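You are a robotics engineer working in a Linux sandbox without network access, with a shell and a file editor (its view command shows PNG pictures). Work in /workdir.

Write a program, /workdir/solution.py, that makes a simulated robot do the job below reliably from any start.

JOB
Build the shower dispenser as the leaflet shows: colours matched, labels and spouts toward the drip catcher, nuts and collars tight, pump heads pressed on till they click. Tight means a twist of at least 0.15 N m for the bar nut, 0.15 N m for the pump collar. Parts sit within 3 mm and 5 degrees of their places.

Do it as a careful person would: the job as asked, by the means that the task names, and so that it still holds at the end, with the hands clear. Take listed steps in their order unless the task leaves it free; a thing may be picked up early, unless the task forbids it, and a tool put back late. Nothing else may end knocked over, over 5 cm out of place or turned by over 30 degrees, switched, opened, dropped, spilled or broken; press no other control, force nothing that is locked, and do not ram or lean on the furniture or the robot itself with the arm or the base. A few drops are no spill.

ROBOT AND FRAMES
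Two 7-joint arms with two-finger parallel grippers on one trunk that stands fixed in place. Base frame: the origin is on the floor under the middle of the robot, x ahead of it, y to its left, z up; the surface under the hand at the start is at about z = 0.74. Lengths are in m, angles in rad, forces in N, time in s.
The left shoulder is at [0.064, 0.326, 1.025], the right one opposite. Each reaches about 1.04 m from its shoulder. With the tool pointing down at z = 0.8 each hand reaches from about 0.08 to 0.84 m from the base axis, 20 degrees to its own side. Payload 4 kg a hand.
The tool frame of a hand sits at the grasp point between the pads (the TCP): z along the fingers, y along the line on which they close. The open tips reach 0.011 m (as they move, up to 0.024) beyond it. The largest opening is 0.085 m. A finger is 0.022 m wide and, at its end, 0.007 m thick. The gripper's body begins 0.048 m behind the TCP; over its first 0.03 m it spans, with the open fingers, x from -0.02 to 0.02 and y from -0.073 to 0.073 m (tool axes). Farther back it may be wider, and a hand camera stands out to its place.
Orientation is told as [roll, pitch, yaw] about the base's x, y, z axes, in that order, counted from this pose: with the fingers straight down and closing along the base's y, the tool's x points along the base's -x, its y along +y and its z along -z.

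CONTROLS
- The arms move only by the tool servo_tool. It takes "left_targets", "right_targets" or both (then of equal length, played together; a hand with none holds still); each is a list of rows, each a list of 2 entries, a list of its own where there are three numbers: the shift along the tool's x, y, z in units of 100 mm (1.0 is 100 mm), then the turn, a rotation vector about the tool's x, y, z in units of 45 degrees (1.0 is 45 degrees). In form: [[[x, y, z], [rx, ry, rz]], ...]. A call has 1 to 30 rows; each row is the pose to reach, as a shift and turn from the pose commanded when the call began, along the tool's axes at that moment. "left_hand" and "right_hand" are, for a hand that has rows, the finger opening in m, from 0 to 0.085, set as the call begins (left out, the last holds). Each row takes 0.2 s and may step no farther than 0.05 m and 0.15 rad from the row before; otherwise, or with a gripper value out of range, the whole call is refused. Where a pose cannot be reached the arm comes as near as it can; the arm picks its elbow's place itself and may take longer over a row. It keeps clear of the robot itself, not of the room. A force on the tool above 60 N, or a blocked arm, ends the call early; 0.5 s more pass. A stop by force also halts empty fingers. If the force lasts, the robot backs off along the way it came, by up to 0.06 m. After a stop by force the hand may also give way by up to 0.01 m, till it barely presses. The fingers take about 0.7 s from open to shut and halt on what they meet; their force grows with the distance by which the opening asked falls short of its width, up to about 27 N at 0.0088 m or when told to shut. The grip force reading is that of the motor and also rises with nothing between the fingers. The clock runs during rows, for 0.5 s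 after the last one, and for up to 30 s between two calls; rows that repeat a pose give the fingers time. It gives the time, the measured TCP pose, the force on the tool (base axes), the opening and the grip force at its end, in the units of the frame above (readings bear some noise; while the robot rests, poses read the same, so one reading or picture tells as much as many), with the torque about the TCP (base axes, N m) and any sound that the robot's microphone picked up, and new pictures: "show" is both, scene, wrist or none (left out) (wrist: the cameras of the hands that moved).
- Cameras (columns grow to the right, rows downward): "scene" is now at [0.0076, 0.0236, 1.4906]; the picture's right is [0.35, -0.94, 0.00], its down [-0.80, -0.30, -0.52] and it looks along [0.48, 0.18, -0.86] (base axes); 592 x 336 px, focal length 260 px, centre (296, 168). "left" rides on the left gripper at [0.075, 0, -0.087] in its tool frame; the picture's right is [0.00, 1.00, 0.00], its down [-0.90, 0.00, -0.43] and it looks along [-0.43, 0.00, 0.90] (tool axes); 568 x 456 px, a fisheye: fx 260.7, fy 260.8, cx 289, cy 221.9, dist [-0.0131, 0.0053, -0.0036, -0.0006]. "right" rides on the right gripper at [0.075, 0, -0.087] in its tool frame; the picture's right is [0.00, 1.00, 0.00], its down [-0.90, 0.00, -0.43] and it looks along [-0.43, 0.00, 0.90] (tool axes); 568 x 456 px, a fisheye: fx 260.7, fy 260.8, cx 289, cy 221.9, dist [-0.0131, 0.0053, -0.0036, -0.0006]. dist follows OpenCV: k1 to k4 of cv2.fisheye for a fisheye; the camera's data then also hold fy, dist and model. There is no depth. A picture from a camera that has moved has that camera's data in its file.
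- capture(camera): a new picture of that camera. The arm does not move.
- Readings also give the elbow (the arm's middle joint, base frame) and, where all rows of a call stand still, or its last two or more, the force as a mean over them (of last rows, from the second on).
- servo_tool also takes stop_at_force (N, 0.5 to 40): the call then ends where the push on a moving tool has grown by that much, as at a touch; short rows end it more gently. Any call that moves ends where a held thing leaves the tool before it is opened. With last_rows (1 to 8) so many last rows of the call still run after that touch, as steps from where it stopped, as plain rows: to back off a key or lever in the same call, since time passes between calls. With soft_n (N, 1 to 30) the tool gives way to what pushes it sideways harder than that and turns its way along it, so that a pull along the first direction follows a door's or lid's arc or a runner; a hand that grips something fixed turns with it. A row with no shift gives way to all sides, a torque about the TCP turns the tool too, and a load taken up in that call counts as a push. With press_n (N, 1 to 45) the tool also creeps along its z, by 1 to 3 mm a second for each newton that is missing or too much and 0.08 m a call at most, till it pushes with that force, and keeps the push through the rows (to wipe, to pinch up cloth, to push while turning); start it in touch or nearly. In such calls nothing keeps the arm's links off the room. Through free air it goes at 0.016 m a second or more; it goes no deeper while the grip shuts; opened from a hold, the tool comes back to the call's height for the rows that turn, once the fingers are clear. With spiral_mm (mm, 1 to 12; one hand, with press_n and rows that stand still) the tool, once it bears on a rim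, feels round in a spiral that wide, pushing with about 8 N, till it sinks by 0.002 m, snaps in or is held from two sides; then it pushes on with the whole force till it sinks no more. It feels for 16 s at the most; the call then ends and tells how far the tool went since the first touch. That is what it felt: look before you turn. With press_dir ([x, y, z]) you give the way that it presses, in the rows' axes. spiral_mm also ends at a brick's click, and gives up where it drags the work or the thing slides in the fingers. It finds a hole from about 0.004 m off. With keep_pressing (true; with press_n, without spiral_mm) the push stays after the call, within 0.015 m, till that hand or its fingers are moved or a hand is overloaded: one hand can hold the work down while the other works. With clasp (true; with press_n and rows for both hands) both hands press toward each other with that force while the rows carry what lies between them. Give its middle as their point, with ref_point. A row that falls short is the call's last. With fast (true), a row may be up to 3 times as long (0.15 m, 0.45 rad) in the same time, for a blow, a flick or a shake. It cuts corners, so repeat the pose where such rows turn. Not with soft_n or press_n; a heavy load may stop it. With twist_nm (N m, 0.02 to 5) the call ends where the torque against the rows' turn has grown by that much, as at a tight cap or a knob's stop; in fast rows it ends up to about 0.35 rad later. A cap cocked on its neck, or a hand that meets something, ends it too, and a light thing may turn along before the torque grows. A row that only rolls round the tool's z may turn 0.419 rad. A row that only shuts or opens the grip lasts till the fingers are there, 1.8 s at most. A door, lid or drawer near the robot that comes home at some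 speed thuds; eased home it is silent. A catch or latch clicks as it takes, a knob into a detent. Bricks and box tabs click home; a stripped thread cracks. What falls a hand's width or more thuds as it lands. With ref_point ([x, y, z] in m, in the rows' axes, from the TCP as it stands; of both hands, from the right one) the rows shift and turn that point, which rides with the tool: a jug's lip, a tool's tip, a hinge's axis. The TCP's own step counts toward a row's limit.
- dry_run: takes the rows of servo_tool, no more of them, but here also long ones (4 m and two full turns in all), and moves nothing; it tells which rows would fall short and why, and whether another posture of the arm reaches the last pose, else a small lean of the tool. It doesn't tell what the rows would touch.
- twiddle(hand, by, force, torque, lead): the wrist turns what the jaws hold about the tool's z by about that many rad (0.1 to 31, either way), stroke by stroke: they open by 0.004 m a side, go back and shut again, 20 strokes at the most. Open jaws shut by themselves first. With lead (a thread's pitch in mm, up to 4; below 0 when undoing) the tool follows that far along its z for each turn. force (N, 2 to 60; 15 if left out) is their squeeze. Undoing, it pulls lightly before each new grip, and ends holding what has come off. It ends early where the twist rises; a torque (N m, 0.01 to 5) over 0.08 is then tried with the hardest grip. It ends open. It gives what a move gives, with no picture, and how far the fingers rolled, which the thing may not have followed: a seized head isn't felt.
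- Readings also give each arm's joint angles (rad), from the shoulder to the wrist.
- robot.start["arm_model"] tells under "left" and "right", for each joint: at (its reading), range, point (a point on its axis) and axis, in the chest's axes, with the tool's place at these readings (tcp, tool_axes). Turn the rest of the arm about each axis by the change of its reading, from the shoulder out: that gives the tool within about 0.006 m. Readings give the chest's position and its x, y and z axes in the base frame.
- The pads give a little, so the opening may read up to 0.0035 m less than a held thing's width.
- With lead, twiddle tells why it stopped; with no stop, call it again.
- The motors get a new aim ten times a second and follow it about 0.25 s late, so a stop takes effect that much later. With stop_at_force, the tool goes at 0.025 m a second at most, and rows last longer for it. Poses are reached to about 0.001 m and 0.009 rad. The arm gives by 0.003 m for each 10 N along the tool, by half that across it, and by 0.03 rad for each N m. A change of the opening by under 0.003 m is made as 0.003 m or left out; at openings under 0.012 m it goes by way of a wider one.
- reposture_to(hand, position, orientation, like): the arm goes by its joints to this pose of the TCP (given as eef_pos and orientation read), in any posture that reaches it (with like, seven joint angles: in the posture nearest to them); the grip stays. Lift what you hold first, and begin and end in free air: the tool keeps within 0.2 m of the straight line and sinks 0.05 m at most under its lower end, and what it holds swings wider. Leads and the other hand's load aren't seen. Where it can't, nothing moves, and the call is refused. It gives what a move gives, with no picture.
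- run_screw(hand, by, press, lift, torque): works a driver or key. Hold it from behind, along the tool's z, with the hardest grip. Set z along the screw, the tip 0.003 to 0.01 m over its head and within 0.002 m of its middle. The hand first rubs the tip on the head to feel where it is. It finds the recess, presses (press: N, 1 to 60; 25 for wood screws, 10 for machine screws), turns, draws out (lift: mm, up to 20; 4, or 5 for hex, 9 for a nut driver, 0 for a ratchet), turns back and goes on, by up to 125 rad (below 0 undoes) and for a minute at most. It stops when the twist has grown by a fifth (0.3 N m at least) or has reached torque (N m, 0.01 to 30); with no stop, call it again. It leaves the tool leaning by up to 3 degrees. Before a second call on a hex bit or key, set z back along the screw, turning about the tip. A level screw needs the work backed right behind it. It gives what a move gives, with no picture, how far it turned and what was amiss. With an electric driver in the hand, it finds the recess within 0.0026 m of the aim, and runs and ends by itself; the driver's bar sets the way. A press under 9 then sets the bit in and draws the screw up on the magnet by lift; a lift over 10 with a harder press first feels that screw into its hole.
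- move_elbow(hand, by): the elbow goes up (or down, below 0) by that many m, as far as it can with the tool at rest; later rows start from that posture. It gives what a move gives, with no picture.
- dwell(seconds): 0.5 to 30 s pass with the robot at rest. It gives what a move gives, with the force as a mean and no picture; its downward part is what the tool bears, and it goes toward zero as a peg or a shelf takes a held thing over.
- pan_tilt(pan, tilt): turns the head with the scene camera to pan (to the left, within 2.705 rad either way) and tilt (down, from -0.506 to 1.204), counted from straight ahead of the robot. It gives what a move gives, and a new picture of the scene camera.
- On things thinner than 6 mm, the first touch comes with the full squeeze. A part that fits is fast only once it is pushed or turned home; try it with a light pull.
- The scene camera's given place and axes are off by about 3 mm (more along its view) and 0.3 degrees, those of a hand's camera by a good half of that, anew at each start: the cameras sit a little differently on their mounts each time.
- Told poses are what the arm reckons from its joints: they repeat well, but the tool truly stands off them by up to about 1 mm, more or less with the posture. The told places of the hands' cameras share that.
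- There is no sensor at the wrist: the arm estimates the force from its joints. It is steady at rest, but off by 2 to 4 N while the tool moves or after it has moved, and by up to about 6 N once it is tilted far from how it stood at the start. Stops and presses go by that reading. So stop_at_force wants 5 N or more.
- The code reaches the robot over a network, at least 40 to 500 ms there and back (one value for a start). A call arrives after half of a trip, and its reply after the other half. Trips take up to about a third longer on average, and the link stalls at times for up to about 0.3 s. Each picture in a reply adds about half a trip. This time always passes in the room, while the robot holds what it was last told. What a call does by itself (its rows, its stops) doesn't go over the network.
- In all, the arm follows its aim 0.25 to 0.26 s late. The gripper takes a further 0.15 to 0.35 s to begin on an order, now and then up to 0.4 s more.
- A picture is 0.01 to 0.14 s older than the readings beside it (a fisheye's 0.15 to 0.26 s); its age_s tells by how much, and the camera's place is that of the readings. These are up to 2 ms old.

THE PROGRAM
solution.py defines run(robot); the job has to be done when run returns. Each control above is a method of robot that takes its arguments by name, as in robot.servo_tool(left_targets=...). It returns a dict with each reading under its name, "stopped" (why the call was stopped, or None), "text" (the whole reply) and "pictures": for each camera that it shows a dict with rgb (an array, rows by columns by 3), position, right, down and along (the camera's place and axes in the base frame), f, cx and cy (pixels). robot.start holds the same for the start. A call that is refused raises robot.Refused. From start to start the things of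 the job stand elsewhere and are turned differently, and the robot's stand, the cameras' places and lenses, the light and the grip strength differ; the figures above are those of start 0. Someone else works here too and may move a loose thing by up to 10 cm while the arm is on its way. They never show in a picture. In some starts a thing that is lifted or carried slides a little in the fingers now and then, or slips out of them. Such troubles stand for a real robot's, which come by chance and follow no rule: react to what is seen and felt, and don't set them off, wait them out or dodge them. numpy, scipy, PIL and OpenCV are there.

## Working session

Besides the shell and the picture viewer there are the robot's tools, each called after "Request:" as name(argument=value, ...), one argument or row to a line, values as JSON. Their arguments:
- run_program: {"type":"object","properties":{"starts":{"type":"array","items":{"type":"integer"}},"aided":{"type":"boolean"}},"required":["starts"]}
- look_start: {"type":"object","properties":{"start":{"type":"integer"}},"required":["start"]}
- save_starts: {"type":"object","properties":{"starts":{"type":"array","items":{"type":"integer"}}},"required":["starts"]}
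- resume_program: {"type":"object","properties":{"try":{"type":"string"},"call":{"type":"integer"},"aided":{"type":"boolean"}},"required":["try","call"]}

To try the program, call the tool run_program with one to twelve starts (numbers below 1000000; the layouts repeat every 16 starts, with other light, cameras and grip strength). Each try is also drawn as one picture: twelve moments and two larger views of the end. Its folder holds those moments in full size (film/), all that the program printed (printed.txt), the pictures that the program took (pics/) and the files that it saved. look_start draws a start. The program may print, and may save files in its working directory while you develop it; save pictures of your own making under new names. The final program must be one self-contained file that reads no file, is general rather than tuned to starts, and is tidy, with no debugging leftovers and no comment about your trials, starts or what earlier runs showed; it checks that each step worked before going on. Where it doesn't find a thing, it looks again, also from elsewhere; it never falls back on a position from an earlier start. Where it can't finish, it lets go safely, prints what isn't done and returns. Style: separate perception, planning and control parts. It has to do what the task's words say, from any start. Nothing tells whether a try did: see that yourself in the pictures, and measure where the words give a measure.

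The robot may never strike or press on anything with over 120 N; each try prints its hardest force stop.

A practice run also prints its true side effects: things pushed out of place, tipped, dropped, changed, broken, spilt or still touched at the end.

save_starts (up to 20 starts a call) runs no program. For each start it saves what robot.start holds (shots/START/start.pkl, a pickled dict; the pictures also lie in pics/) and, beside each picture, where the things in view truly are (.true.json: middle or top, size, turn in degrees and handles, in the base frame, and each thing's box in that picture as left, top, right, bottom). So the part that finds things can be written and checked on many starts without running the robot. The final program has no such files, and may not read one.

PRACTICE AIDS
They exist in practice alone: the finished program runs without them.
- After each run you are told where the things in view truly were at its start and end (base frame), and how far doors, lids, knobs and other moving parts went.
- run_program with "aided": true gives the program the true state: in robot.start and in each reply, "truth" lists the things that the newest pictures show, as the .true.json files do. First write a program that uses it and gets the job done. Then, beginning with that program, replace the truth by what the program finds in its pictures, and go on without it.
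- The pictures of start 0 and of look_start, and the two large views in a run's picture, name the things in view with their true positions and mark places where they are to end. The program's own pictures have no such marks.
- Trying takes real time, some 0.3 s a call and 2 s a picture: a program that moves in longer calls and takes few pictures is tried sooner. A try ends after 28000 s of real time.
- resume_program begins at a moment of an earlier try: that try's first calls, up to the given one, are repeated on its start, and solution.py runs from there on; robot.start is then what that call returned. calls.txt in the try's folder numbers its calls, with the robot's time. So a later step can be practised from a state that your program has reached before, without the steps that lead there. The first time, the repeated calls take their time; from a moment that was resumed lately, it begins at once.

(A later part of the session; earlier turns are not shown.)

```bash
cd /workdir; cat src/c_perception.py
```

```text
# =============================================================================
# Perception: shapes are found by matching their edges in hand camera pictures
# =============================================================================

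SEEN, FOUND = 0.45, 0.55    # least scores: where a thing is expected, and elsewhere


def edge_field(image, valid):
    """Per pixel: the edge's doubled direction as a vector that is about 1 long
    on the ridge of any clear edge, and the edge's plain strength."""
    smooth = cv2.GaussianBlur(image, (0, 0), 0.7)
    gx, gy = cv2.Sobel(smooth, -1, 1, 0) / 8, cv2.Sobel(smooth, -1, 0, 1) / 8
    xx, yy, xy = (gx * gx).sum(2), (gy * gy).sum(2), (gx * gy).sum(2)
    grain = np.percentile((xx + yy)[valid], 30) if valid.any() else 1.0
    scale = valid / (cv2.dilate(xx + yy, np.ones((3, 3))) + 5 * grain + 1)
    return np.dstack([(xx - yy) * scale, 2 * xy * scale, np.sqrt(xx + yy)]).astype(np.float32)


def lookup(image, pixels, interpolation=cv2.INTER_LINEAR):
    pixels = np.atleast_3d(pixels).astype(np.float32)
    return cv2.remap(image, pixels[..., 0], pixels[..., 1], interpolation)


class View:
    """One fisheye picture, with the hand and what it holds masked out."""

    def __init__(self, picture, mount, hand_pose, opening, held=None):
        self.picture, self.hand_pose = picture, hand_pose
        self.rgb = picture["rgb"].astype(np.float32)
        self.remount(mount)
        rows, columns = np.indices(self.rgb.shape[:2])
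        lens = np.hypot(columns - picture["cx"], rows - picture["cy"]) < 1.03 * picture["f"]
        lens[:3], lens[-3:], lens[:, :3], lens[:, -3:] = False, False, False, False
        gripper = [b for b in hand_blocks(opening) if b.x == 0 and b.top > -0.09]
        self.beside_hand = self.without(lens, gripper, hand_pose)
        self.beside_load = (self.without(self.beside_hand, held[0].blocks, held[1])
                            if held else self.beside_hand)
        self.edges = edge_field(self.rgb, lens)

    def remount(self, mount):
        """Corrects the told camera pose by a shift and a turn in its own frame."""
        told = np.column_stack([self.picture[key] for key in ("right", "down", "along")])
        self.eye = self.picture["position"] + told @ mount[:3]
        self.axes = told @ turned(mount[3:])

    def project(self, points):
        picture = self.picture
        x, y, z = np.moveaxis((points - self.eye) @ self.axes, -1, 0)
        radius = np.hypot(x, y) + 1e-12
        angle = np.arctan2(radius, z)
        gain = angle * np.polyval([*picture["dist"][::-1], 1], angle ** 2) / radius
        return np.stack([picture["cx"] + picture["f"] * gain * x,
                         picture["cy"] + picture["fy"] * gain * y], -1)

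    def without(self, mask, blocks, pose):
        hidden = np.zeros(mask.shape, np.uint8)
        for block in blocks:
            outline = cv2.convexHull(self.project(carry(pose, block.corners())).astype(np.int32))
            cv2.fillConvexPoly(hidden, outline, 1)
        return mask & (cv2.dilate(hidden, np.ones((7, 7))) == 0)

    def sees(self, points, in_hand=False):
        mask = self.beside_hand if in_hand else self.beside_load
        pixels = self.project(points).reshape(-1, points.shape[-2], 2)
        return lookup(mask.astype(np.uint8), pixels, cv2.INTER_NEAREST).reshape(points.shape[:-1]) > 0

    def colours(self, points):
        """The colours of those of the points that are in sight."""
        return lookup(self.rgb, self.project(points)[None])[0][self.sees(points)]


class Fit(NamedTuple):
    pose: np.ndarray
    score: float    # about 1 where all edges in sight match, about 0 by chance
    seen: float     # the length of edge in sight, as a share of all in one view


class Trace:
    """The edges of a posed shape that one view should show, and how they move
    in the picture, across themselves, when the shape is nudged."""

    def __init__(self, view, shape, pose, in_hand=False):
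        self.view = view
        eye, edges = carry(inverse(pose), view.eye), shape.edges
        feet = edges - np.outer(edges[:, WALL], np.r_[UP, np.zeros(8)])
        walled = np.sum((eye - edges[:, POINT]) * edges[:, OUTWARD], axis=1) > 0
        walled &= edges[:, WALL] > 0
        self.locate(edges, pose)
        depth = np.abs(np.sum((view.project(carry(pose, feet[:, POINT])) - self.pixels)
                              * self.across, axis=1))
        weights = np.r_[np.where(walled & (depth > 0.6), 0.4, 1.0),
                        np.where(walled & (depth > 3) & (edges[:, WALL] < 0.02), 0.3, 0.0)]
        edges = np.vstack([edges, feet])
        shown = (weights > 0) & view.sees(carry(pose, edges[:, POINT]), in_hand)
        shown[shown] = shape.shows(edges[shown, POINT], eye)
        self.edges, self.weights = edges[shown], (weights * edges[:, SHARE] / 0.002)[shown]
        self.seen = self.weights.sum() * 0.002 / shape.edges[:, SHARE].sum()
        self.locate(self.edges, pose)

    def locate(self, edges, pose):
        self.points = carry(pose, edges[:, POINT])
        self.pixels = self.view.project(self.points)
        along = self.view.project(self.points + 1e-4 * edges[:, ALONG] @ pose[:3, :3].T) - self.pixels
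        self.across = along[:, ::-1] * (1, -1) / np.linalg.norm(along, axis=1, keepdims=True)
        self.lever = self.points - pose[:3, 3]

    def rates(self):
        """Pixels across each edge per unit of twist."""
        moved = self.view.project(self.points + 1e-4 * np.eye(3)[:, None]) - self.pixels
        shift = np.sum(moved * self.across, axis=2).T / 1e-4
        return np.hstack([shift, np.cross(self.lever, shift)])

    def profiles(self, offsets):
        """The evidence of a parallel edge, and its strength, at offsets across."""
        pixels = self.pixels[:, None] + offsets[:, None] * self.across[:, None]
        found = lookup(self.view.edges, pixels, cv2.INTER_CUBIC)
        x, y = self.across[:, :1], self.across[:, 1:]
        return found[..., 0] * (x * x - y * y) + found[..., 1] * 2 * x * y, found[..., 2]

    def nearest_edges(self, span):
        """The offset of the picture's edge from each sample, and the trust in it."""
        offsets = np.arange(-span - 1, span + 1.01, 0.5)
        evidence, strength = self.profiles(offsets)
        left, middle, right = strength[:, :-2], strength[:, 1:-1], strength[:, 2:]
        merit = (middle >= left) * (middle > right) * np.maximum(evidence[:, 1:-1], 0)
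        best = np.argmax(merit * np.sqrt(np.abs(middle)) * np.exp(-(offsets[1:-1] / span) ** 2), axis=1)
        left, middle, right, merit = (a[np.arange(len(best)), best] for a in (left, middle, right, merit))
        between = np.clip((left - right) / (2 * (left - 2 * middle + right) - 1e-6), -1, 1)
        return offsets[1:-1][best] + 0.5 * between, merit


def traces_of(views, shape, pose, in_hand=False):
    traces = [Trace(view, shape, pose, in_hand) for view in views]
    return [trace for trace in traces if len(trace.edges) >= 6]


def fit(views, shape, pose, leeway, in_hand=False):
    """Refines a pose. The rows of leeway are the twists by which it may be off."""
    leeway, amounts = np.asarray(leeway), np.zeros(len(leeway))
    for stage, span in enumerate((None, 2.0, 1.5, 1.5)):
        now = nudged(pose, amounts @ leeway)
        if stage < 2:
            traces = traces_of(views, shape, now, in_hand)
        if not traces:
            return Fit(pose, 0.0, 0.0)
        for trace in traces:
            trace.locate(trace.edges, now)
        rates = np.vstack([trace.rates() for trace in traces]) @ leeway.T
        weights = np.concatenate([trace.weights for trace in traces])
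        if span is None:
            amounts = best_guess(traces, rates, weights)
            continue
        offsets, trust = np.hstack([trace.nearest_edges(span) for trace in traces])
        change = np.zeros_like(amounts)
        for scale in (1.0, 0.6, 0.4, 0.3, 0.3):
            pull = weights * trust / (1 + ((offsets - rates @ change) / scale) ** 2) / 0.5 ** 2
            change = np.linalg.solve(rates.T * pull @ rates + np.eye(len(change)),
                                     rates.T * pull @ offsets - amounts)
        amounts = amounts + change
    evidence = np.concatenate([trace.profiles(np.array([-0.5, 0, 0.5]))[0].max(axis=1)
                               for trace in traces])
    return Fit(nudged(pose, amounts @ leeway), np.average(evidence, weights=weights),
               max(trace.seen for trace in traces))


def best_guess(traces, rates, weights):
    """Tries poses all over the leeway and returns the one with most evidence."""
    span = int(min(np.abs(rates).sum(axis=1).max() + 1, 24))
    evidence = np.vstack([trace.profiles(np.arange(-span, span + 0.1, 0.5))[0] for trace in traces])
    evidence = cv2.GaussianBlur(evidence, (7, 1), 1.2)
    some = slice(None, None, 1 + len(weights) // 400)
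    rates, weights, evidence = rates[some], weights[some], evidence[some]
    best, random = np.zeros(rates.shape[1]), np.random.default_rng(0)
    for spread in (1.0, 0.3, 0.1):
        guesses = best + spread * random.uniform(-1, 1, (1000, len(best)))
        guesses[0] = best
        index = np.clip(np.rint(2 * (guesses @ rates.T + span)), 0, 4 * span).astype(int)
        support = evidence[np.arange(len(weights)), index] @ weights / weights.sum()
        best = guesses[np.argmax(support - 0.01 * (guesses ** 2).sum(axis=1))]
    return best


def sliding(shape, reach, turn=None):
    """The leeway of a thing that lies on a level surface."""
    leeway = np.diag([reach, reach, 0, 0, 0, reach / shape.radius if turn is None else turn])
    return leeway[[0, 1, 5] if shape.period else [0, 1]]


def lying(thing, pose, reach, rise=0.003):
    """The leeway of a thing whose height is in doubt too; a head may also rock."""
    rocking = [np.r_[0, 0, 0, 0.08 * pose[:3, 0]]] if thing.kind is HEADS else []
    return np.vstack([sliding(thing.shape, reach), [0, 0, rise, 0, 0, 0], *rocking])


def gripped(pose, hand_pose, slide, tilt):
    """The leeway of a part between the pads: it may slide and turn on them."""
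    x, y, z = hand_pose[:3, :3].T
    pads = carry(hand_pose, (0, 0, 0.015))
    shifts = [np.r_[shift, 0, 0, 0] for shift in (max(slide, 0.002) * x, 0.0005 * y, slide * z)]
    turns = [np.r_[np.cross(turn, pose[:3, 3] - pads), turn] for turn in (tilt * y, 0.02 * pose[:3, 2])]
    return np.array(shifts + turns)


def calibrate(views, pose):
    """The camera's true mount and the stand's pose, from views all round its dots."""
    marks = []
    for view in views:
        own = fit([view], DOTS, pose, np.diag([0.008, 0.008, 0.005, 0, 0, 0.03])[[0, 1, 2, 5]])
        if own.score < 0.6:
            return None
        trace = Trace(view, DOTS, own.pose)
        offsets, trust = trace.nearest_edges(2.0)
        marks.append((trace, trace.pixels + offsets[:, None] * trace.across,
                      np.sqrt(trace.weights * trust)))

    def stand_pose(x):
        return nudged(pose, np.array([x[6], x[7], 0, 0, 0, x[8]]))

    def misfit(x):
        errors = [x[:6] / 0.001]
        for trace, pixels, trust in marks:
            trace.view.remount(x[:6])
            rims = trace.edges[:, POINT] + x[9] * trace.edges[:, OUTWARD]
            model = trace.view.project(carry(stand_pose(x), rims))
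            errors.append(trust * np.sum((model - pixels) * trace.across, axis=1) / 0.3)
        return np.concatenate(errors)

    found = least_squares(misfit, np.zeros(10), loss="soft_l1", x_scale=0.001)
    return (found.x[:6], stand_pose(found.x)) if np.median(np.abs(found.fun)) < 1.0 else None


class Plan:
    """Views laid onto level planes over a stretch of the table, for wide searches."""

    def __init__(self, views, low, high, cell=0.0015):
        self.views, self.low, self.cell = views, np.array(low[:2]), cell
        self.fields, self.searches = {}, {}
        self.xs, self.ys = (np.arange(low[k], high[k], cell) for k in (0, 1))

    def field(self, z):
        """The mean edge field at a height, and where any view sees it."""
        key = round(z / 0.002)
        if key not in self.fields:
            total = np.zeros((len(self.ys), len(self.xs), 3), np.float32)
            for view in self.views:
                height = view.eye[2] - z
                near = [np.flatnonzero(np.abs(axis - view.eye[k]) < height)
                        for k, axis in enumerate((self.xs, self.ys))]
                if min(map(len, near)) < 8:
                    continue
                x, y = np.meshgrid(self.xs[near[0]], self.ys[near[1]])
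                points = np.dstack([x, y, np.full_like(x, z)])
                slant = np.hypot(x - view.eye[0], y - view.eye[1]) / height
                valid = view.sees(points) & (slant < 1)
                weight = valid * np.exp(-4 * slant ** 2)
                found = edge_field(lookup(view.rgb, view.project(points), cv2.INTER_CUBIC), valid)
                found[..., 2] = 1
                total[np.ix_(near[1], near[0])] += found * weight[..., None]
            self.fields[key] = total[..., :2] / (total[..., 2:] + 0.01)
        return self.fields[key]

    def guesses(self, shape, rest):
        key = shape, rest.tobytes()
        if key not in self.searches:
            self.searches[key] = self.search(shape, rest, 8)
        return self.searches[key]

    def search(self, shape, rest, count):
        """The likeliest poses of a shape that rests as in the pose rest, slid and
        turned anywhere on the plan."""
        edges = shape.edges[shape.shows(shape.edges[:, POINT], carry(inverse(rest), UP * 10))]
        yaws = np.arange(0, shape.period or 1e-9, 3 * self.cell / shape.radius)
        heights = carry(rest, edges[:, POINT])[:, 2]
        levels = np.round(heights / 0.008)
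        size = cv2.getOptimalDFTSize(len(self.ys)), cv2.getOptimalDFTSize(len(self.xs))
        layers = [(levels == level, spectrum(self.field(heights[levels == level].mean()), size))
                  for level in np.unique(levels)]
        best, best_yaw = np.full(size, -1.0), np.zeros(size)
        for yaw in yaws:
            pose = upright((0, 0, 0), yaw) @ rest
            cells = np.rint(carry(pose, edges[:, POINT]) / self.cell).astype(int)
            along = edges[:, ALONG] @ pose[:3, :3].T
            votes = -np.exp(2j * np.arctan2(along[:, 1], along[:, 0])) * edges[:, SHARE]
            product = 0
            for chosen, transform in layers:
                stamp = np.zeros(size, np.complex64)
                np.add.at(stamp, (cells[chosen, 1] % size[0], cells[chosen, 0] % size[1]), votes[chosen])
                product = product + transform * np.conj(fft2(stamp))
            score = ifft2(product).real / edges[:, SHARE].sum()
            best_yaw[score > best] = yaw
            best = np.maximum(best, score)
        poses = []
        for _ in range(count):
            row, column = np.unravel_index(np.argmax(best), size)
            place = (*(self.low + self.cell * np.array([column, row])), 0)
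            poses.append(upright(place, best_yaw[row, column]) @ rest)
            cv2.circle(best, (int(column), int(row)), int(0.01 / self.cell), -1.0, -1)
        return poses


def spectrum(edges, size):
    smooth = cv2.GaussianBlur(edges, (0, 0), 0.7)
    return fft2(smooth[..., 0] + 1j * smooth[..., 1], size)


def closest_views(views, shape, pose, count=2):
    top = carry(pose, [(0, 0, shape.top)])
    return sorted((view for view in views if view.sees(top)[0]),
                  key=lambda view: spacing(view.eye, top[0]))[:count]


def colour_at(views, pose, radius, height):
    """The name of the colour on a level circle, or None if it is grey."""
    circle = carry(pose, arc([0, 0, height], radius, 0)[:, POINT])
    colours = np.vstack([view.colours(circle) for view in views] + [np.zeros((1, 3))])
    chroma = (colours - colours.min(axis=1, keepdims=True)) / (colours.max(axis=1, keepdims=True) + 20)
    vivid = np.median(chroma[chroma.max(axis=1) >= np.median(chroma.max(axis=1))], axis=0)
    return COLOURS[np.argmax(vivid)] if vivid.max() > 0.15 else None


def has_label(view, pose):
    """Whether the front of the flask is paler than its shoulder, as the label is."""
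    def saturation(points):
        colours = view.colours(carry(pose, points))
        return np.median(np.ptp(colours, axis=1) / (colours.max(axis=1) + 5)) if len(colours) else np.nan

    patch = [(x, -0.025, z) for x in np.linspace(-0.014, 0.014, 8) for z in np.linspace(0.03, 0.06, 8)]
    above_patch = [(x, -0.025, 0.082) for x in np.linspace(-0.014, 0.014, 8)]
    return saturation(patch) < 0.6 * saturation(above_patch)


def sighted(views, thing, pose, reach):
    """The thing's fit near a pose, if it is there and of the right colour."""
    views = closest_views(views, thing.shape, pose)
    found = fit(views, thing.shape, pose, lying(thing, pose, reach))
    if found.score < SEEN or found.seen < 0.2:
        return None
    if thing.colour and colour_at(views, found.pose, *thing.kind.paint) != thing.colour:
        return None
    return found


def settled(views, thing, pose):
    """The fit at the height at which the thing is laid out, or at which it would
    rest on the bare table, if the pose is about that high."""
    rest = min(thing.kind.rests,
               key=lambda rest: abs(rest[2, 3] - pose[2, 3]) + 0.02 * abs(tilt_of(rest) - tilt_of(pose)))
    for level in (rest[2, 3], max(rest[2, 3] + TABLE - TRAY, TABLE)):
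        if -0.0028 < pose[2, 3] - level < 0.004:
            pose = frame(at_height(pose[:3, 3], level), pose[:3, :3])
            views = closest_views(views, thing.shape, pose)
            return fit(views, thing.shape, pose, lying(thing, pose, 0.001, rise=0)).pose
    return pose


def overlap(shape, pose, other):
    """Whether the middle of a posed shape falls on another thing."""
    middle = carry(inverse(other.pose) @ pose, (0, 0, shape.top / 2))
    return any(block.margin(middle) < 0.008 or block._replace(holes=()).margin(middle) < 0
               for block in other.shape.blocks)


def discover(plan, thing, others):
    """The best fit of a thing anywhere on the plan where no other thing is."""
    guesses = [pose for rest in thing.kind.rests for pose in plan.guesses(thing.shape, rest)
               if not any(overlap(thing.shape, pose, other) for other in others)]
    fits = [sighted(plan.views, thing, pose, 0.003) for pose in guesses]
    return max((found for found in fits if found and found.score > FOUND),
               key=lambda found: found.score, default=None)
```

```bash
cd /workdir; cat src/d_planning.py src/e_control.py
```

```text
# =============================================================================
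# Planning: where the hand can be, and how to hold a part for its seat
# =============================================================================

TABLE_AREA = (0.15, -0.45), (0.85, 0.90)
OVER_LOOSE_THINGS = TABLE + 0.150       # nothing that may have been moved stands as high
TAKING, LEAVING = 0.012, 0.008          # how much wider than a part the fingers open


class Load(NamedTuple):
    """A thing in the hand."""
    thing: Thing
    in_tool: np.ndarray
    taken_from: np.ndarray


class Reach:
    """The poses that the arm takes easily, with its elbow up."""

    UPPER_ARM, FOREARM, WRIST = 0.421, 0.314, 0.310

    def __init__(self, shoulder):
        self.shoulder = shoulder

    def middle_yaw(self, position):
        return bearing(position - self.shoulder) + np.pi

    def hand(self, pose):
        return hand_of(pose, self.middle_yaw(pose[:3, 3]))

    def allows(self, hand):
        fingers = hand.pose[:3, 2]
        arm = hand.position - self.WRIST * fingers - self.shoulder
        length, out = np.linalg.norm(arm), np.hypot(*arm[:2])
        if not 0.27 < length < 0.712 or out < 0.12 or fingers[2] > -0.5:
            return False
        slope = np.arctan2(arm[2], out) - np.arccos(
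            (self.FOREARM ** 2 + length ** 2 - self.UPPER_ARM ** 2) / (2 * self.FOREARM * length))
        return (np.cos(slope) * heading(bearing(arm)) + np.sin(slope) * UP) @ fingers > np.cos(1.95)

    def strain(self, hand):
        """Small for an upright hand with the wrist joint in the middle of its range."""
        return (abs(hand.yaw - self.middle_yaw(hand.position)) / np.pi) ** 4 + abs(hand.pitch)


@lru_cache(maxsize=None)
def hand_skin(opening):
    points = np.vstack([block.skin() for block in hand_blocks(opening)])
    return points[points[:, 2] > -0.175]


@lru_cache(maxsize=None)
def shape_skin(shape):
    return np.vstack([block.skin() for block in shape.blocks])


def bulk(opening, load=None):
    """Points over the hand and its load, in the tool frame."""
    points = hand_skin(round(opening, 3))
    return np.vstack([points, carry(load.in_tool, shape_skin(load.thing.shape))]) if load else points


class Relief:
    """A height map of the known things, grown sideways by several margins."""

    CELL, MARGINS = 0.001, (0.002, 0.005, 0.009, 0.016)

    def __init__(self, things):
        self.low, high = np.array(TABLE_AREA)
        heights = np.full(np.rint((high - self.low) / self.CELL).astype(int)[::-1], TABLE, np.float32)
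        outlines = [carry(thing.pose, block.corners()) for thing in things for block in thing.shape.blocks]
        for corners in sorted(outlines, key=lambda corners: corners[:, 2].max()):
            cv2.fillConvexPoly(heights, cv2.convexHull(self.cells(corners)), corners[:, 2].max())
        sizes = [1 + 2 * round(margin / self.CELL) for margin in self.MARGINS]
        self.maps = np.dstack([cv2.dilate(heights, cv2.getStructuringElement(cv2.MORPH_ELLIPSE, (n, n)))
                               for n in sizes])

    def cells(self, points):
        return np.rint((points[:, :2] - self.low) / self.CELL).astype(np.int32)

    def headroom(self, points, hand):
        """Per point of the tool frame and per margin, the height over what is below."""
        points = carry(hand.pose, points)
        x, y = np.clip(self.cells(points), 0, np.array(self.maps.shape[1::-1]) - 1).T
        return points[:, 2:] - self.maps[y, x]

    def crowding(self, points, hand):
        """0 in the open, more near things, infinite where the hand would touch."""
        inside = (self.headroom(points, hand) < 0).sum(axis=0)
        return np.inf if inside[0] else np.sqrt(inside[1:]) @ (0.15, 0.05, 0.02)

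    def clear_height(self, points, hand):
        """The lowest height of the TCP at which the hand is well clear here."""
        return hand.position[2] - self.headroom(points, hand)[:, -1].min() + 0.012

    def cruise_height(self, points, start, goal):
        """The lowest height of the TCP for a safe straight move between two places."""
        ends = np.array([np.r_[hand.position[:2], 0, hand[1:]] for hand in (start, goal)])
        count = 2 + int(np.abs(ends[1] - ends[0]) @ (100, 100, 0, 12, 12, 12))
        hands = [Hand(row[:3], *row[3:]) for row in np.linspace(*ends, count)]
        return max(max(self.clear_height(points, hand),
                       OVER_LOOSE_THINGS - carry(hand.pose, points)[:, 2].min()) for hand in hands)


def grip(kind, yaw, pitch):
    """The tool's pose in a part's frame. A leaning finger is set with its low
    corner near the part's axis, so that the pads cover as much as they can."""
    axes = Hand(np.zeros(3), yaw, pitch).pose[:3, :3]
    off_middle = -0.006 * np.clip(pitch / 0.3, -1, 1)
    height = kind.tips + (0.011 - abs(off_middle)) * abs(np.sin(pitch))
    return frame(UP * height - axes @ (off_middle, 0, tip_reach(kind.span)), axes)


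def between_pads(planned, reached):
    """A part's pose in the tool frame once the pads have centred and squared it."""
    off = reached @ inverse(planned)
    return frame(off[:3, 3] * (1, 0, 1), turned(turn_of(off[:3, :3]) * (0, 1, 0))) @ planned


class Planner:
    """Chooses hand poses that are in reach and clear of the known things."""

    LEANS = (0.0, 0.15, 0.3, 0.45, 0.6, -0.15, -0.3, -0.45, -0.6)

    def __init__(self, reach, things):
        self.reach, self.relief = reach, Relief(things)

    def cost(self, hand, load, slack):
        """Of coming down to this pose for a part, or going up from it."""
        kind = load.thing.kind
        lowest = carry(hand.pose @ load.in_tool, load.thing.shape.hull)[:, 2].min()
        lifted = hand.raised(max(OVER_LOOSE_THINGS - lowest, kind.entry + 0.03))
        if abs(hand.roll) > 0.12 or not (self.reach.allows(hand) and self.reach.allows(lifted)):
            return np.inf
        return self.reach.strain(hand) + self.relief.crowding(bulk(kind.span + slack), hand)

    def seating(self, load, seat):
        """The cheapest way round to set a load on its seat: (cost, its pose there)."""
        kind = load.thing.kind
        poses = [seat @ upright((0, 0, 0), k * TURN / kind.seatings) for k in range(kind.seatings)]
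        costs = [self.cost(self.reach.hand(pose @ inverse(load.in_tool)), load, LEAVING) for pose in poses]
        return min(costs), poses[np.argmin(costs)]

    def grasp(self, thing, seat, shunned=()):
        """The cheapest way to take a thing to its seat: (cost, the tool's pose in the
        thing's frame). Hands like the shunned ones have failed before."""
        options = []
        for yaw, lean, station in product(thing.kind.grips, self.LEANS, thing.kind.stations):
            tool = frame((station, 0, 0)) @ grip(thing.kind, yaw, lean)
            hand, load = self.reach.hand(thing.pose @ tool), Load(thing, inverse(tool), thing.pose)
            likeness = sum(np.cos(hand.yaw - other.yaw) ** 2 for other in shunned)
            options.append((self.cost(hand, load, TAKING) + 2 * abs(lean) + 10 * abs(station) + likeness, load))
        best, least = None, np.inf
        for cost, load in sorted(options, key=lambda option: option[0]):
            if cost >= least - 0.1:
                break
            cost += self.seating(load, seat)[0]
            if cost < least:
                best, least = inverse(load.in_tool), cost
        return least, best

    def vantage(self, hand, point, points, floor=None):
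        """A pose, turned like the hand, with the camera over a point or as nearly as
        the arm allows, and as low as is safe; None if there is none."""
        over = at_height(point, 0) - at_height(carry(hand.pose, CAMERA), 0)
        for share in (1.0, 0.6, 0.3, 0.0):
            there = hand.at(hand.position + share * over)
            lowest = (self.relief.cruise_height(points, there, there) if floor is None
                      else max(self.relief.clear_height(points, there), floor))
            for rise in (0.0, 0.03, 0.06):
                if self.reach.allows(there.at_height(lowest + rise)):
                    return there.at_height(lowest + rise)
        return None

    def overlook(self, point, points, floor=None, yaw=None):
        """A vantage over a point, leaning if the point is too far for an upright hand."""
        middle = self.reach.middle_yaw(point)
        yaw = middle if yaw is None else middle + wrap(yaw - middle)
        hands = [self.vantage(Hand(point, yaw, lean), point, points, floor) for lean in self.LEANS]
        return min((hand for hand in hands if hand), default=None,
                   key=lambda hand: abs(hand.pitch) + 10 * spacing(carry(hand.pose, CAMERA), point))


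def survey_hands(shift):
    """Poses from which the camera sees the whole table, in a loop."""
    places = [(0.36, y) for y in (0.72, 0.50, 0.28, 0.06, -0.16)]
    places += [(0.52, y) for y in (-0.08, 0.12, 0.32, 0.52, 0.72)]
    return [Hand(np.array([x + shift[0], y + shift[1], 1.02]), TURN / 4) for x, y in places]


# =============================================================================
# Control
# =============================================================================

class Setback(Exception):
    """Something didn't go as planned, and the step has to be tried afresh."""


class Arm:
    """Moves one hand through absolute poses by way of the relative servo rows."""

    STEP, SWING = 0.04, 0.135                           # most per row
    SCATTER = np.diag([0.0005] * 3 + [0.004] * 3) ** 2  # of reached about commanded poses
    DRIFT = np.diag([0.00012] * 3 + [0.0003] * 3) ** 2

    def __init__(self, robot, side):
        self.robot, self.side = robot, side
        self.shoulder = np.add(robot.start["chest position"],
                               at_height(robot.start["arm_model"][side]["point"][0], 0))
        self.read(robot.start, 0.0)
        self.resume()

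    def read(self, reply, yaw_near=None):
        """Takes in a reply. The whole turns of the yaw follow from the wrist joint."""
        self.reply = reply
        self.joints = reply[f"{self.side}_joint angles"]
        self.width = reply[f"{self.side}_grip_width"]
        self.force = np.array(reply[f"{self.side}_ft_force"])
        position = np.array(reply[f"{self.side}_eef_pos"])
        roll, pitch, yaw = reply[f"{self.side}_orientation"]
        if yaw_near is None:
            yaw_near = bearing(position - self.shoulder) + np.pi - self.joints[6]
        self.hand = Hand(position, yaw_near + wrap(yaw - yaw_near), pitch, roll)

    def resume(self):
        """After a call that steers by itself, rows count from where the hand is."""
        self.commanded, self.doubt = self.hand, self.SCATTER.copy()

    def move(self, goal=None, opening=None, step=STEP, hold=0, **options):
        """Goes straight to the goal. Returns why it was stopped, or None."""
        goal = self.commanded if goal is None else goal
        while True:
            start = np.r_[self.commanded.position, self.commanded[1:]]
            change = np.r_[goal.position, goal[1:]] - start
            count = int(np.ceil(max(np.linalg.norm(change[:3]) / step,
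                                    np.abs(change[3:]).sum() / self.SWING, 1e-9)))
            last = count + hold <= 30
            shares = np.minimum(np.arange(1, (count + hold if last else 20) + 1) / count, 1)
            path = [Hand(p[:3], *p[3:]) for p in start + shares[:, None] * change]
            asked = {key: value for key, value in options.items() if last or key != "show"}
            if opening is not None:
                asked[f"{self.side}_hand"], opening = float(opening), None
            stopped = self.follow(path, asked)
            if stopped or last:
                return stopped

    def follow(self, path, options):
        before, to_tool = self.commanded, inverse(self.commanded.pose)
        rows = [[list(step[:3, 3] / 0.1), list(turn_of(step[:3, :3]) / (np.pi / 4))]
                for step in (to_tool @ hand.pose for hand in path)]
        reply = self.robot.servo_tool(**{f"{self.side}_targets": rows}, **options)
        goal, stopped = path[-1], reply["stopped"]
        self.read(reply, None if stopped and self.side == "left" else goal.yaw)
        travel, miss = goal.position - before.position, self.hand.position - goal.position
        if stopped and "force on the tool changed" in stopped and travel.any():
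            line = travel / np.linalg.norm(travel)
            self.commanded = goal.at(goal.position + line * (miss @ line))
        elif stopped or "press_n" in options:
            self.resume()
        elif np.linalg.norm(miss) > 0.012:
            self.resume()
            return "the arm fell short"
        else:
            self.commanded = goal
            if np.linalg.norm(travel) > 0.008 and "stop_at_force" not in options:
                self.reckon(travel)
        return stopped

    def reckon(self, travel):
        """A Kalman step on the commanded pose, which the robot doesn't tell."""
        lever = np.eye(6)
        lever[:3, 3:] = np.cross(np.eye(3), travel).T
        doubt = lever @ self.doubt @ lever.T + self.DRIFT
        gain = doubt @ np.linalg.inv(doubt + self.SCATTER)
        told, seen = self.commanded.pose, self.hand.pose
        error = np.r_[seen[:3, 3] - told[:3, 3], turn_of(seen[:3, :3] @ told[:3, :3].T)]
        self.commanded = hand_of(nudged(told, gain @ error), self.commanded.yaw)
        self.doubt = doubt - gain @ doubt

    def lower(self, goal, force, step=0.004):
        """Feels its way down to a goal. Returns how far above it the hand ends.
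        A stop that comes with headway is tried again, as the force reading drifts."""
        for _ in range(8):
            before = self.hand.position[2]
            stopped = self.move(goal, step=step, stop_at_force=force)
            if not stopped or before - self.hand.position[2] < 0.001 or self.width < 0.004:
                break
        return self.hand.position[2] - goal.position[2]

    def feel_round(self, force, width_mm):
        """Presses down and spirals till the load sinks."""
        down = self.commanded.pose[:3, :3].T @ -UP
        self.move(hold=1, press_n=force, spiral_mm=width_mm, press_dir=list(down))

    def press_till_click(self, goal, depths):
        """Pushes by aiming ever deeper under a goal; the arm's give sets the force."""
        for depth in depths:
            self.move(goal.raised(-depth), step=0.001, hold=1)
            if self.reply.get("heard"):
                return True
        return False

    def twiddle(self, by, lead, torque):
        """Screws what is between the jaws. Returns the angle rolled, and whether
        the twist rose to the torque."""
        reply = self.robot.twiddle(hand=self.side, by=by, force=15, torque=torque, lead=lead * 1000)
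        self.read(reply)
        self.resume()
        return reply.get("fingers rolled", 0.0), "rose to the torque" in (reply["stopped"] or "")

    def unwind(self):
        """Brings the arm into the posture that Reach reckons with."""
        if self.joints[1] < 0:
            self.read(self.robot.reposture_to(
                hand=self.side, position=[0.45, 0.3, 1.1], orientation=[0, 0, 0],
                like=[-0.2, 0.3, -0.4, 1.4, 0.15, 1.45, 2.8]), 0.0)
        self.read(self.reply)
        self.resume()
```

```bash
cd /workdir; cat src/f_job.py; cat dev/build; cat dev/hooks.py
```

```text
# =============================================================================
# The job
# =============================================================================

TIGHTENING = 0.25       # N m
TOUCH = 6.0             # N, the lightest touch that the arm feels reliably


class Builder:
    """Keeps track of the things on the table and carries out the leaflet's steps."""

    def __init__(self, robot):
        self.robot = robot
        self.arm = Arm(robot, "left")
        self.reach = Reach(self.arm.shoulder)
        self.mount = np.zeros(6)
        self.stand, self.rack = Thing(STANDS), Thing(RACKS)
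        self.loose = [Thing(BARS), Thing(CATCHERS),
                      *(Thing(kind, colour) for kind in (FLASKS, RINGS) for colour in COLOURS),
                      *(Thing(kind) for kind in [COLLARS] * 3 + [HEADS] * 3 + [NUTS] * 2)]
        self.load = None
        self.steps = leaflet(COLOURS)
        self.shunned = []

    # ---- what is known

    def known(self, but=None):
        return [thing for thing in (self.stand, self.rack, *self.loose)
                if thing.pose is not None and thing is not but]

    def planner(self, but=None):
        return Planner(self.reach, self.known(but))

    def bulk(self):
        return bulk(self.arm.width, self.load)

    def seat(self, step):
        """The pose from which the step's part is screwed or pressed on, or where it ends."""
        return self.stand.pose @ frame(step.seat + UP * step.kind.drive)

    # ---- getting about

    def move(self, goal=None, **options):
        stopped = self.arm.move(goal, **options)
        self.check_load()
        if stopped:
            raise Setback(stopped)

    def check_load(self):
        if self.load and self.arm.width < self.load.thing.kind.span - 0.006:
            thing, pose = self.load.thing, self.arm.hand.pose @ self.load.in_tool
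            self.load, thing.pose = None, upright(at_height(pose[:3, 3], TRAY))
            raise Setback(f"the {thing.kind.name} slipped out of the fingers")

    def lower(self, goal, **options):
        """Feels its way to a goal; returns how far above it the hand was held up."""
        left = self.arm.lower(goal, TOUCH, **options)
        self.check_load()
        return left

    def travel(self, goal, **options):
        """Goes up, over and down to a goal."""
        if goal is None:
            raise Setback("the place is out of reach")
        here = self.arm.commanded
        held = self.load.thing if self.load else None
        points = np.vstack([self.bulk(), bulk(options.get("opening", self.arm.width))])
        cruise = self.planner(held).relief.cruise_height(points, here, goal)
        if here.position[2] < cruise - 0.003:
            self.move(here.at_height(cruise))
        if goal.position[2] >= cruise - 0.003:
            return self.move(goal, **options)
        self.move(goal.at_height(cruise), opening=options.pop("opening", None))
        if self.lower(goal) > 0.002:
            raise Setback("something is in the hand's way")
        if options:
            self.move(**options)

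    # ---- looking

    def look(self, hand, near=False, **options):
        """The view from a pose; a near one is reached in a straight line."""
        (self.move if near else self.travel)(hand, hold=2, show="wrist", **options)
        pose = self.arm.hand.pose
        held = self.load and (self.load.thing.shape, pose @ self.load.in_tool)
        return View(self.arm.reply["pictures"]["left"], self.mount, pose, self.arm.width, held)

    def take_stock(self, views, low, high, things):
        """Confirms the things where they were, or else finds them in the area."""
        for thing in things:
            found = thing.pose is not None and sighted(views, thing, thing.pose, 0.005)
            thing.pose = settled(views, thing, found.pose) if found and found.score > FOUND else None
        plan = Plan(views, low, high)
        for thing in things:
            if thing.pose is None:
                found = discover(plan, thing, self.known())
                thing.pose = settled(views, thing, found.pose) if found else None

    def survey(self, things):
        """Looks over the whole table, and again from elsewhere for what is missed."""
        for shift in ((0, 0), (-0.06, 0.08), (0.05, -0.06)):
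            views = [self.look(hand) for hand in survey_hands(shift) if self.reach.allows(hand)]
            self.take_stock(views, *TABLE_AREA, things)
            things = [thing for thing in things if thing.pose is None]
            if not things:
                return
        raise Setback(f"the {things[0].kind.name} isn't to be seen")

    def find_again(self, thing):
        """Looks for a thing round its last place, then everywhere."""
        if thing.pose is not None:
            centre, planner = thing.position, self.planner(self.load and self.load.thing)
            sideways = 0.07 * heading(self.reach.middle_yaw(centre) + TURN / 4)
            places = centre + sideways, centre - 0.05 * heading(self.reach.middle_yaw(centre)), centre - sideways
            hands = [planner.overlook(place, self.bulk(), floor=0.99) for place in places]
            span = 0.13 + thing.shape.radius
            self.take_stock([self.look(hand) for hand in hands if hand], centre - span, centre + span, [thing])
        if thing.pose is None:
            self.survey([thing])

    def calibrate(self):
        """Measures the camera's mount on the stand's dots, and reads their colours."""
        planner, centre, views = self.planner(), self.stand.position, []
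        middle = self.reach.middle_yaw(centre)
        for side in (-1, 1):
            yaw = middle + wrap(yaw_of(self.stand.pose) + side * TURN / 4 - middle)
            for pitch, floor in ((0.0, 0.93), (0.0, 0.80), (0.45, 0.90)):
                hand = planner.vantage(Hand(centre, yaw, pitch), centre, bulk(0.02), floor)
                if hand:
                    views.append(self.look(hand, opening=0.02))
        found = calibrate(views, self.stand.pose) if len(views) >= 4 else None
        if not found:
            self.find_again(self.stand)
            raise Setback("the stand's dots aren't clear")
        self.mount, self.stand.pose = found
        colours = [colour_at(views, self.stand.pose @ frame((x, 0, 0)), 0.010, 0.012) for x in POCKETS]
        if set(colours) != set(COLOURS):
            raise Setback("the colours of the stand's dots aren't clear")
        self.steps = leaflet(colours)

    def spot(self, thing):
        """A fresh view of a loose thing from above, wherever it now is."""
        for _ in range(3):
            if thing.pose is not None:
                aside = 0.04 * heading(self.reach.middle_yaw(thing.position) + TURN / 4)
                point = thing.position + aside * (thing.kind is CORES)
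                opening = thing.kind.span + TAKING
                view = self.look(self.planner().overlook(point, bulk(opening)), opening=opening)
                found = sighted([view], thing, thing.pose, 0.006)
                if found:
                    thing.pose = frame(at_height(found.pose[:3, 3], thing.position[2]), found.pose[:3, :3])
                    return view
            self.find_again(thing)
        raise Setback(f"the {thing.kind.name} can't be made out")

    def find_label(self, flask):
        """Turns the flask's frame so that the label is its front."""
        faces = [flask.pose @ upright((0, 0, 0), k * TURN / 4) for k in range(4)]
        for pose in sorted(faces, key=lambda pose: -pose[:3, 1] @ (flask.position - self.arm.shoulder)):
            hand = self.planner().overlook(carry(pose, (0, -0.11, 0)), self.bulk(), yaw=yaw_of(pose) + TURN / 4)
            if hand and has_label(self.look(hand), pose):
                flask.pose = pose
                return
        raise Setback("no label shows on the flask")

    def look_at_seat(self, step, hover):
        """Two views of a seat, the second from the pose that hover() gives; the
        stand's pose is brought up to date. Returns the views."""
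        for _ in range(3):
            aside = 0.06 * hover().pose[:3, 1] * (step.kind is BARS)
            planner = self.planner(self.load and self.load.thing)
            views = [self.look(planner.vantage(hover(), self.seat(step)[:3, 3] + aside, self.bulk()))]
            if self.follow_stand(views):
                views.append(self.look(hover()))
                if self.follow_stand(views[1:]) and self.follow_stand(views, 0.001):
                    return views
            self.find_again(self.stand)
        raise Setback("the stand can't be made out")

    def follow_stand(self, views, reach=0.006):
        found = fit(views, self.stand.shape, self.stand.pose, sliding(STAND, reach))
        if found.score > FOUND:
            self.stand.pose = found.pose
        return found.score > FOUND

    def true_seat(self, step, views):
        """The seat, centred on what guides the part there."""
        seat, edges = self.seat(step), self.stand.shape.edges
        if step.kind.guide is None:
            return seat
        near = np.hypot(edges[:, 0] - step.seat[0], edges[:, 1] - step.seat[1]) < 0.0175
        guide = self.stand.shape.keeping(near & (edges[:, 2] > step.kind.guide))
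        found = fit(views, guide, self.stand.pose, sliding(guide, 0.002)[:2])
        return found.pose @ inverse(self.stand.pose) @ seat if found.score > SEEN else seat

    def check_grip(self, view):
        """Measures how the load lies in the fingers."""
        shape, pose = self.load.thing.shape, view.hand_pose @ self.load.in_tool
        found = fit([view], shape, pose, gripped(pose, view.hand_pose, 0.0005, 0.02), in_hand=True)
        free = fit([view], shape, pose, gripped(pose, view.hand_pose, 0.008, 0.2), in_hand=True)
        if free.score > found.score + 0.1:
            found = free
        if found.score > SEEN:
            self.load = self.load._replace(in_tool=inverse(view.hand_pose) @ found.pose)

    # ---- handling

    def choose(self, step):
        """Of the parts that would do for a step, the one that is easiest to take."""
        def cost(thing):
            if thing.pose is None:
                return np.inf
            return self.planner(thing).grasp(thing, self.seat(step), self.shunned)[0]

        options = [thing for thing in self.loose if thing.kind is step.kind and thing.colour == step.colour]
        return min(options, key=cost) if len(options) > 1 else options[0]

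    def pick(self, thing, step):
        kind = thing.kind
        view = self.spot(thing)
        if kind is FLASKS:
            self.find_label(thing)
        _, tool = self.planner(thing).grasp(thing, self.seat(step), self.shunned)
        if tool is None:
            raise Setback(f"there is no room to grasp the {kind.name}")
        hand = self.reach.hand(thing.pose @ tool)
        views = [view, self.look(hand.raised(thing.shape.top - kind.tips + 0.012))]
        found = sighted(views[1:], thing, thing.pose, 0.003) and sighted(views, thing, thing.pose, 0.003)
        if not found:
            raise Setback(f"the {kind.name} has moved")
        thing.pose = settled(views, thing, found.pose)
        hand = hand_of(thing.pose @ tool, hand.yaw)
        self.move(hand.at_height(self.arm.commanded.position[2]))
        self.shunned.append(hand)
        if self.lower(hand) > 0.002:
            raise Setback(f"the fingers were held up beside the {kind.name}")
        self.move(opening=0.0, hold=4)
        if abs(self.arm.width - kind.span) > 0.003:
            self.let_go(kind)
            raise Setback(f"the fingers missed the {kind.name}")
        self.shunned.pop()
        self.load = Load(thing, between_pads(inverse(tool), inverse(self.arm.hand.pose) @ thing.pose), thing.pose)

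    def let_go(self, kind):
        self.load = None
        self.move(opening=kind.span + LEAVING, hold=4)

    def place(self, step):
        """Sets the load on its seat and lets go."""
        kind, thing = step.kind, self.load.thing
        cost, pose = self.planner(thing).seating(self.load, self.seat(step))
        if np.isinf(cost):
            raise Setback("the seat can't be reached with this grip")
        way_round = inverse(self.seat(step)) @ pose

        def hand_for(seat):
            return self.reach.hand(seat @ way_round @ inverse(self.load.in_tool))

        def hover():
            hand = hand_for(self.seat(step))
            return hand.raised(max(kind.entry - kind.drive + 0.025, 0))

        views = self.look_at_seat(step, hover)
        self.check_grip(views[-1])
        goal = hand_for(self.true_seat(step, views))
        self.move(goal.raised(kind.entry - kind.drive + 0.003))
        if self.insert(goal) > 0.0015:
            raise Setback(f"the {kind.name} doesn't go onto its seat")
        if kind is HEADS:
            self.clicked = self.arm.press_till_click(goal.raised(-kind.drive), (0.0003, 0.0015))
        self.let_go(kind)
        self.loose.remove(thing)

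    def insert(self, goal):
        """Lowers the load onto its seat, feeling round where it catches."""
        left = self.lower(goal.raised(-0.001), step=0.0025) - 0.001
        if left > 0.0015:
            self.arm.feel_round(8, 2.5)
            left = self.lower(self.arm.commanded.at_height(goal.position[2] - 0.001), step=0.0025) - 0.001
        return left

    def measure(self, step, raised=0.0):
        """Where the step's part is on the stand, if it is near its seat."""
        thing = Thing(step.kind)
        here = self.arm.commanded
        seat = self.stand.pose @ frame(step.seat + UP * raised)
        self.stand.shape, before = self.stand.shape.with_parts([(thing.shape, step.seat + UP * raised)]), self.stand.shape
        planner = self.planner()
        views = [self.look(here.at_height(planner.relief.cruise_height(self.bulk(), here, here) + 0.01), near=True)]
        views.append(self.look(planner.vantage(here, seat[:3, 3], self.bulk())))
        self.follow_stand(views)
        self.stand.shape = before
        seat = self.stand.pose @ frame(step.seat + UP * raised)
        found = fit(views, thing.shape, seat, np.vstack([sliding(thing.shape, 0.003), [0, 0, 0.005, 0, 0, 0]]))
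        return found.pose if found.score > SEEN else None

    def screw(self, step, pose):
        """Runs a nut or collar down its thread till it is tight."""
        kind = step.kind
        hand = Hand(carry(pose, grip(kind, 0, 0)[:3, 3]), self.reach.middle_yaw(pose[:3, 3]))
        self.travel(hand, opening=kind.span + TAKING)
        for _ in range(6):
            if self.arm.twiddle(31, kind.lead, TIGHTENING)[1]:
                return
        raise Setback(f"the {kind.name} doesn't get tight")

    def install(self, step):
        if not self.load:
            self.pick(self.choose(step), step)
        self.place(step)
        if step.kind.lead:
            pose = self.measure(step, step.kind.drive)
            self.screw(step, frame(at_height(pose[:3, 3], self.seat(step)[2, 3])))
        self.measure(step)
        self.stand.shape = self.stand.shape.with_parts([(step.kind.shape, step.seat)])

    def get_ready(self):
        """Takes the right arm out of the way and finds everything."""
        right = Arm(self.robot, "right")
        right.move(right.hand.at_height(max(right.hand.position[2], 1.15)))
        right.move(right.hand.at((0.25, -0.58, 1.15)))
        self.arm.unwind()
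        self.survey([self.stand, self.rack, *self.loose])
        self.rack.shape = RACK
        self.loose += [Thing(CORES, pose=self.rack.pose @ frame(hole)) for hole in RACK_HOLES]

    def build(self):
        self.get_ready()
        persist(self.calibrate)
        while self.steps:
            persist(self.install, self.steps[0])
            self.steps.pop(0)
            self.shunned.clear()

    def withdraw(self):
        self.arm.move(self.arm.commanded.at_height(1.02))


def persist(action, *arguments, tries=5):
    for left in reversed(range(tries)):
        try:
            return action(*arguments)
        except Setback as setback:
            if not left:
                raise
            print(f"Trying again: {setback}.")


def run(robot):
    builder = Builder(robot)
    try:
        builder.build()
    except (Setback, robot.Refused) as trouble:
        print(f"Stopped: {trouble}. Not done: {', '.join(map(str, builder.steps))}.")
    builder.withdraw()
#!/bin/bash
# dev/build            -> with harness;  dev/build final -> clean;  dev/build RUN CALL -> harness, resuming
cd /workdir
if [ "$1" = final ]; then cat src/[a-f]_*.py > solution.py; exit; fi
R=None; [ -n "$1" ] && R="('/workdir/runs/$1', $2)"
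{ cat src/[a-f]_*.py dev/hooks.py; echo "RESUME = $R"; [ -f dev/extra.py ] && cat dev/extra.py; } > solution.py
python3 -c "import solution" 


# ---------------- development harness (not part of the final program) ----------------
import os, pickle, time, traceback, glob as _glob
np.set_printoptions(suppress=True, linewidth=220, precision=4)
class Tape:
    def __init__(self, robot, old=None, upto=None):
        self.robot, self.log, self.n = robot, [], 0
        self.Refused = robot.Refused if robot else RuntimeError
        self.old, self.upto, self.truth = [], upto, {}
        if old:
            with open(old + '/tape.pkl', 'rb') as f:
                try:
                    while True: self.old.append(pickle.load(f))
                except EOFError: pass
        self.out = open('tape.pkl', 'wb') if robot else None
        self.start = self.back(0) if old else robot.start
        self.keep('start', {}, self.start)
    def back(self, n):
        r = dict(self.old[n][2]); r['pictures'] = {k: dict(p, rgb=cv2.imdecode(p['png'], 1)) for k, p in (r.get('pictures') or {}).items() if 'png' in p}
        return r
    def keep(self, name, kw, r):
        self.reply = r
        slim = dict(r, pictures={k: {'png': p['png'] if 'png' in p else cv2.imencode('.png', p['rgb'])[1], **{a: b for a, b in p.items() if a != 'rgb'}} for k, p in (r.get('pictures') or {}).items()})
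        if self.out: pickle.dump((name, kw, slim), self.out); self.out.flush()
        if r.get('truth') is not None: self.truth = r['truth']
    def __getattr__(self, name):
        def call(**kw):
            self.n += 1
            if self.old and self.n <= (self.upto or 10**9):
                if self.n >= len(self.old): raise SystemExit('tape ends')
                if self.old[self.n][0] != name or sorted(self.old[self.n][1]) != sorted(kw) or (name == 'servo_tool' and 'left_targets' in kw and np.abs(np.subtract(kw['left_targets'][-1], self.old[self.n][1]['left_targets'][-1])).max() > .1):
                    print('  !! tape differs at', self.n, name, sorted(kw), self.old[self.n][0], sorted(self.old[self.n][1]))
                    if not self.robot: raise SystemExit
                r = self.back(self.n)
            else:
                r = getattr(self.robot, name)(**kw)
            self.keep(name, kw, r)
            if r.get('heard') or (r['stopped'] and 'changed by as much' not in r['stopped']): say('   ~', name, r.get('heard'), r['stopped'])
            if 'spiral_mm' in kw: say('   ~spiral', {k: v for k, v in r.items() if not k.startswith(('left_', 'right_', 'chest', 'head', 'pictures', 'text', 'truth'))})
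            return r
        return call
def say(*a): print(f"[{TAPE.n} {TAPE.reply['t']:.0f}s]", *a, flush=True)
def mm(v): return np.round(np.asarray(v) * 1000, 1)
def dpose(a, b):
    d = inverse(a) @ b; return f"{mm(d[:3,3])} {np.round(np.degrees(turn_of(d[:3,:3])),1)}"
def spy(owner, name, after):
    inner = getattr(owner, name) if not isinstance(owner, dict) else owner[name]
    def outer(*a, **k):
        r = inner(*a, **k); after(r, *a, **k); return r
    owner.__setitem__(name, outer) if isinstance(owner, dict) else setattr(owner, name, outer)
def before(owner, name, first):
    inner = getattr(owner, name)
    def outer(*a, **k):
        first(*a, **k); return inner(*a, **k)
    setattr(owner, name, outer)
LAST = {}
spy(globals(), 'fit', lambda r, views, shape, pose, leeway, in_hand=False: (LAST.update(fit=r, start=pose, views=views, shape=shape), in_hand and say(f'   in hand {r.score:.2f} seen {r.seen:.2f}', mm(views[0].hand_pose[:3,:3].T @ (carry(r.pose, UP*shape.top) - carry(pose, UP*shape.top))), np.round(np.degrees(views[0].hand_pose[:3,:3].T @ turn_of(r.pose[:3,:3] @ pose[:3,:3].T)), 1))))
spy(globals(), 'settled', lambda r, views, thing, pose: len(views) == 2 and say(f"   at {r[:3,3]} yaw {np.degrees(yaw_of(r)):.0f} tilt {np.degrees(tilt_of(r)):.0f} free z {pose[2,3]:.4f} score {LAST['fit'].score:.2f}"))
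spy(globals(), 'discover', lambda r, plan, t, o: (r is None or TAPE.n > 20) and say('   found', t.kind.name, t.colour or '', r and f'{r.pose[:3,3]} {np.degrees(yaw_of(r.pose)):.0f} {np.degrees(tilt_of(r.pose)):.0f} {r.score:.2f}'))
spy(globals(), 'sighted', lambda r, views, t, pose, reach: r is None and reach != 0.003 and say('   not sighted', t.kind.name, f"{LAST['fit'].score:.2f} {LAST['fit'].seen:.2f}"))
spy(Builder, 'calibrate', lambda r, b: say('mount', mm(b.mount), 'stand', b.stand.position, np.degrees(yaw_of(b.stand.pose)).round(1)))
before(Builder, 'install', lambda b, step: say('STEP', step, f'cpu {time.process_time():.0f}'))
spy(Builder, 'pick', lambda r, b, t, step: say(f'   picked w {b.arm.width:.4f} yaw-mid {b.arm.hand.yaw - b.reach.middle_yaw(b.arm.hand.position):.2f} pitch {b.arm.hand.pitch:.2f} dev', mm(b.arm.hand.position - b.arm.commanded.position)))
spy(Builder, 'true_seat', lambda r, b, step, views: say(f"   seat {r[:3,3]} guide {dpose(b.seat(step), r)[:20]} score {LAST['fit'].score:.2f} seen {LAST['fit'].seen:.2f} stand yaw {np.degrees(yaw_of(b.stand.pose)):.1f}"))
spy(Builder, 'insert', lambda r, b, goal: say(f'   inserted left {r*1000:.1f} dev', mm(b.arm.hand.position - goal.position), 'F', b.arm.force, f'pitch {b.arm.hand.pitch:.2f}'))
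spy(Builder, 'measure', lambda r, b, step, *a: say(f"   measured {dpose(LAST['start'], LAST['fit'].pose)} score {LAST['fit'].score:.2f}"))
spy(Arm, 'twiddle', lambda r, a, *x: say('   twiddle', r, a.hand.position))
_run = run
def run(robot, old=None, upto=None):
    global TAPE
    cv2.setNumThreads(1)
    if robot and RESUME: old, upto = RESUME
    TAPE = Tape(robot, old, upto)
    try: _run(TAPE)
    except Exception: print(traceback.format_exc())
    say('END', f'cpu {time.process_time():.0f}')
```

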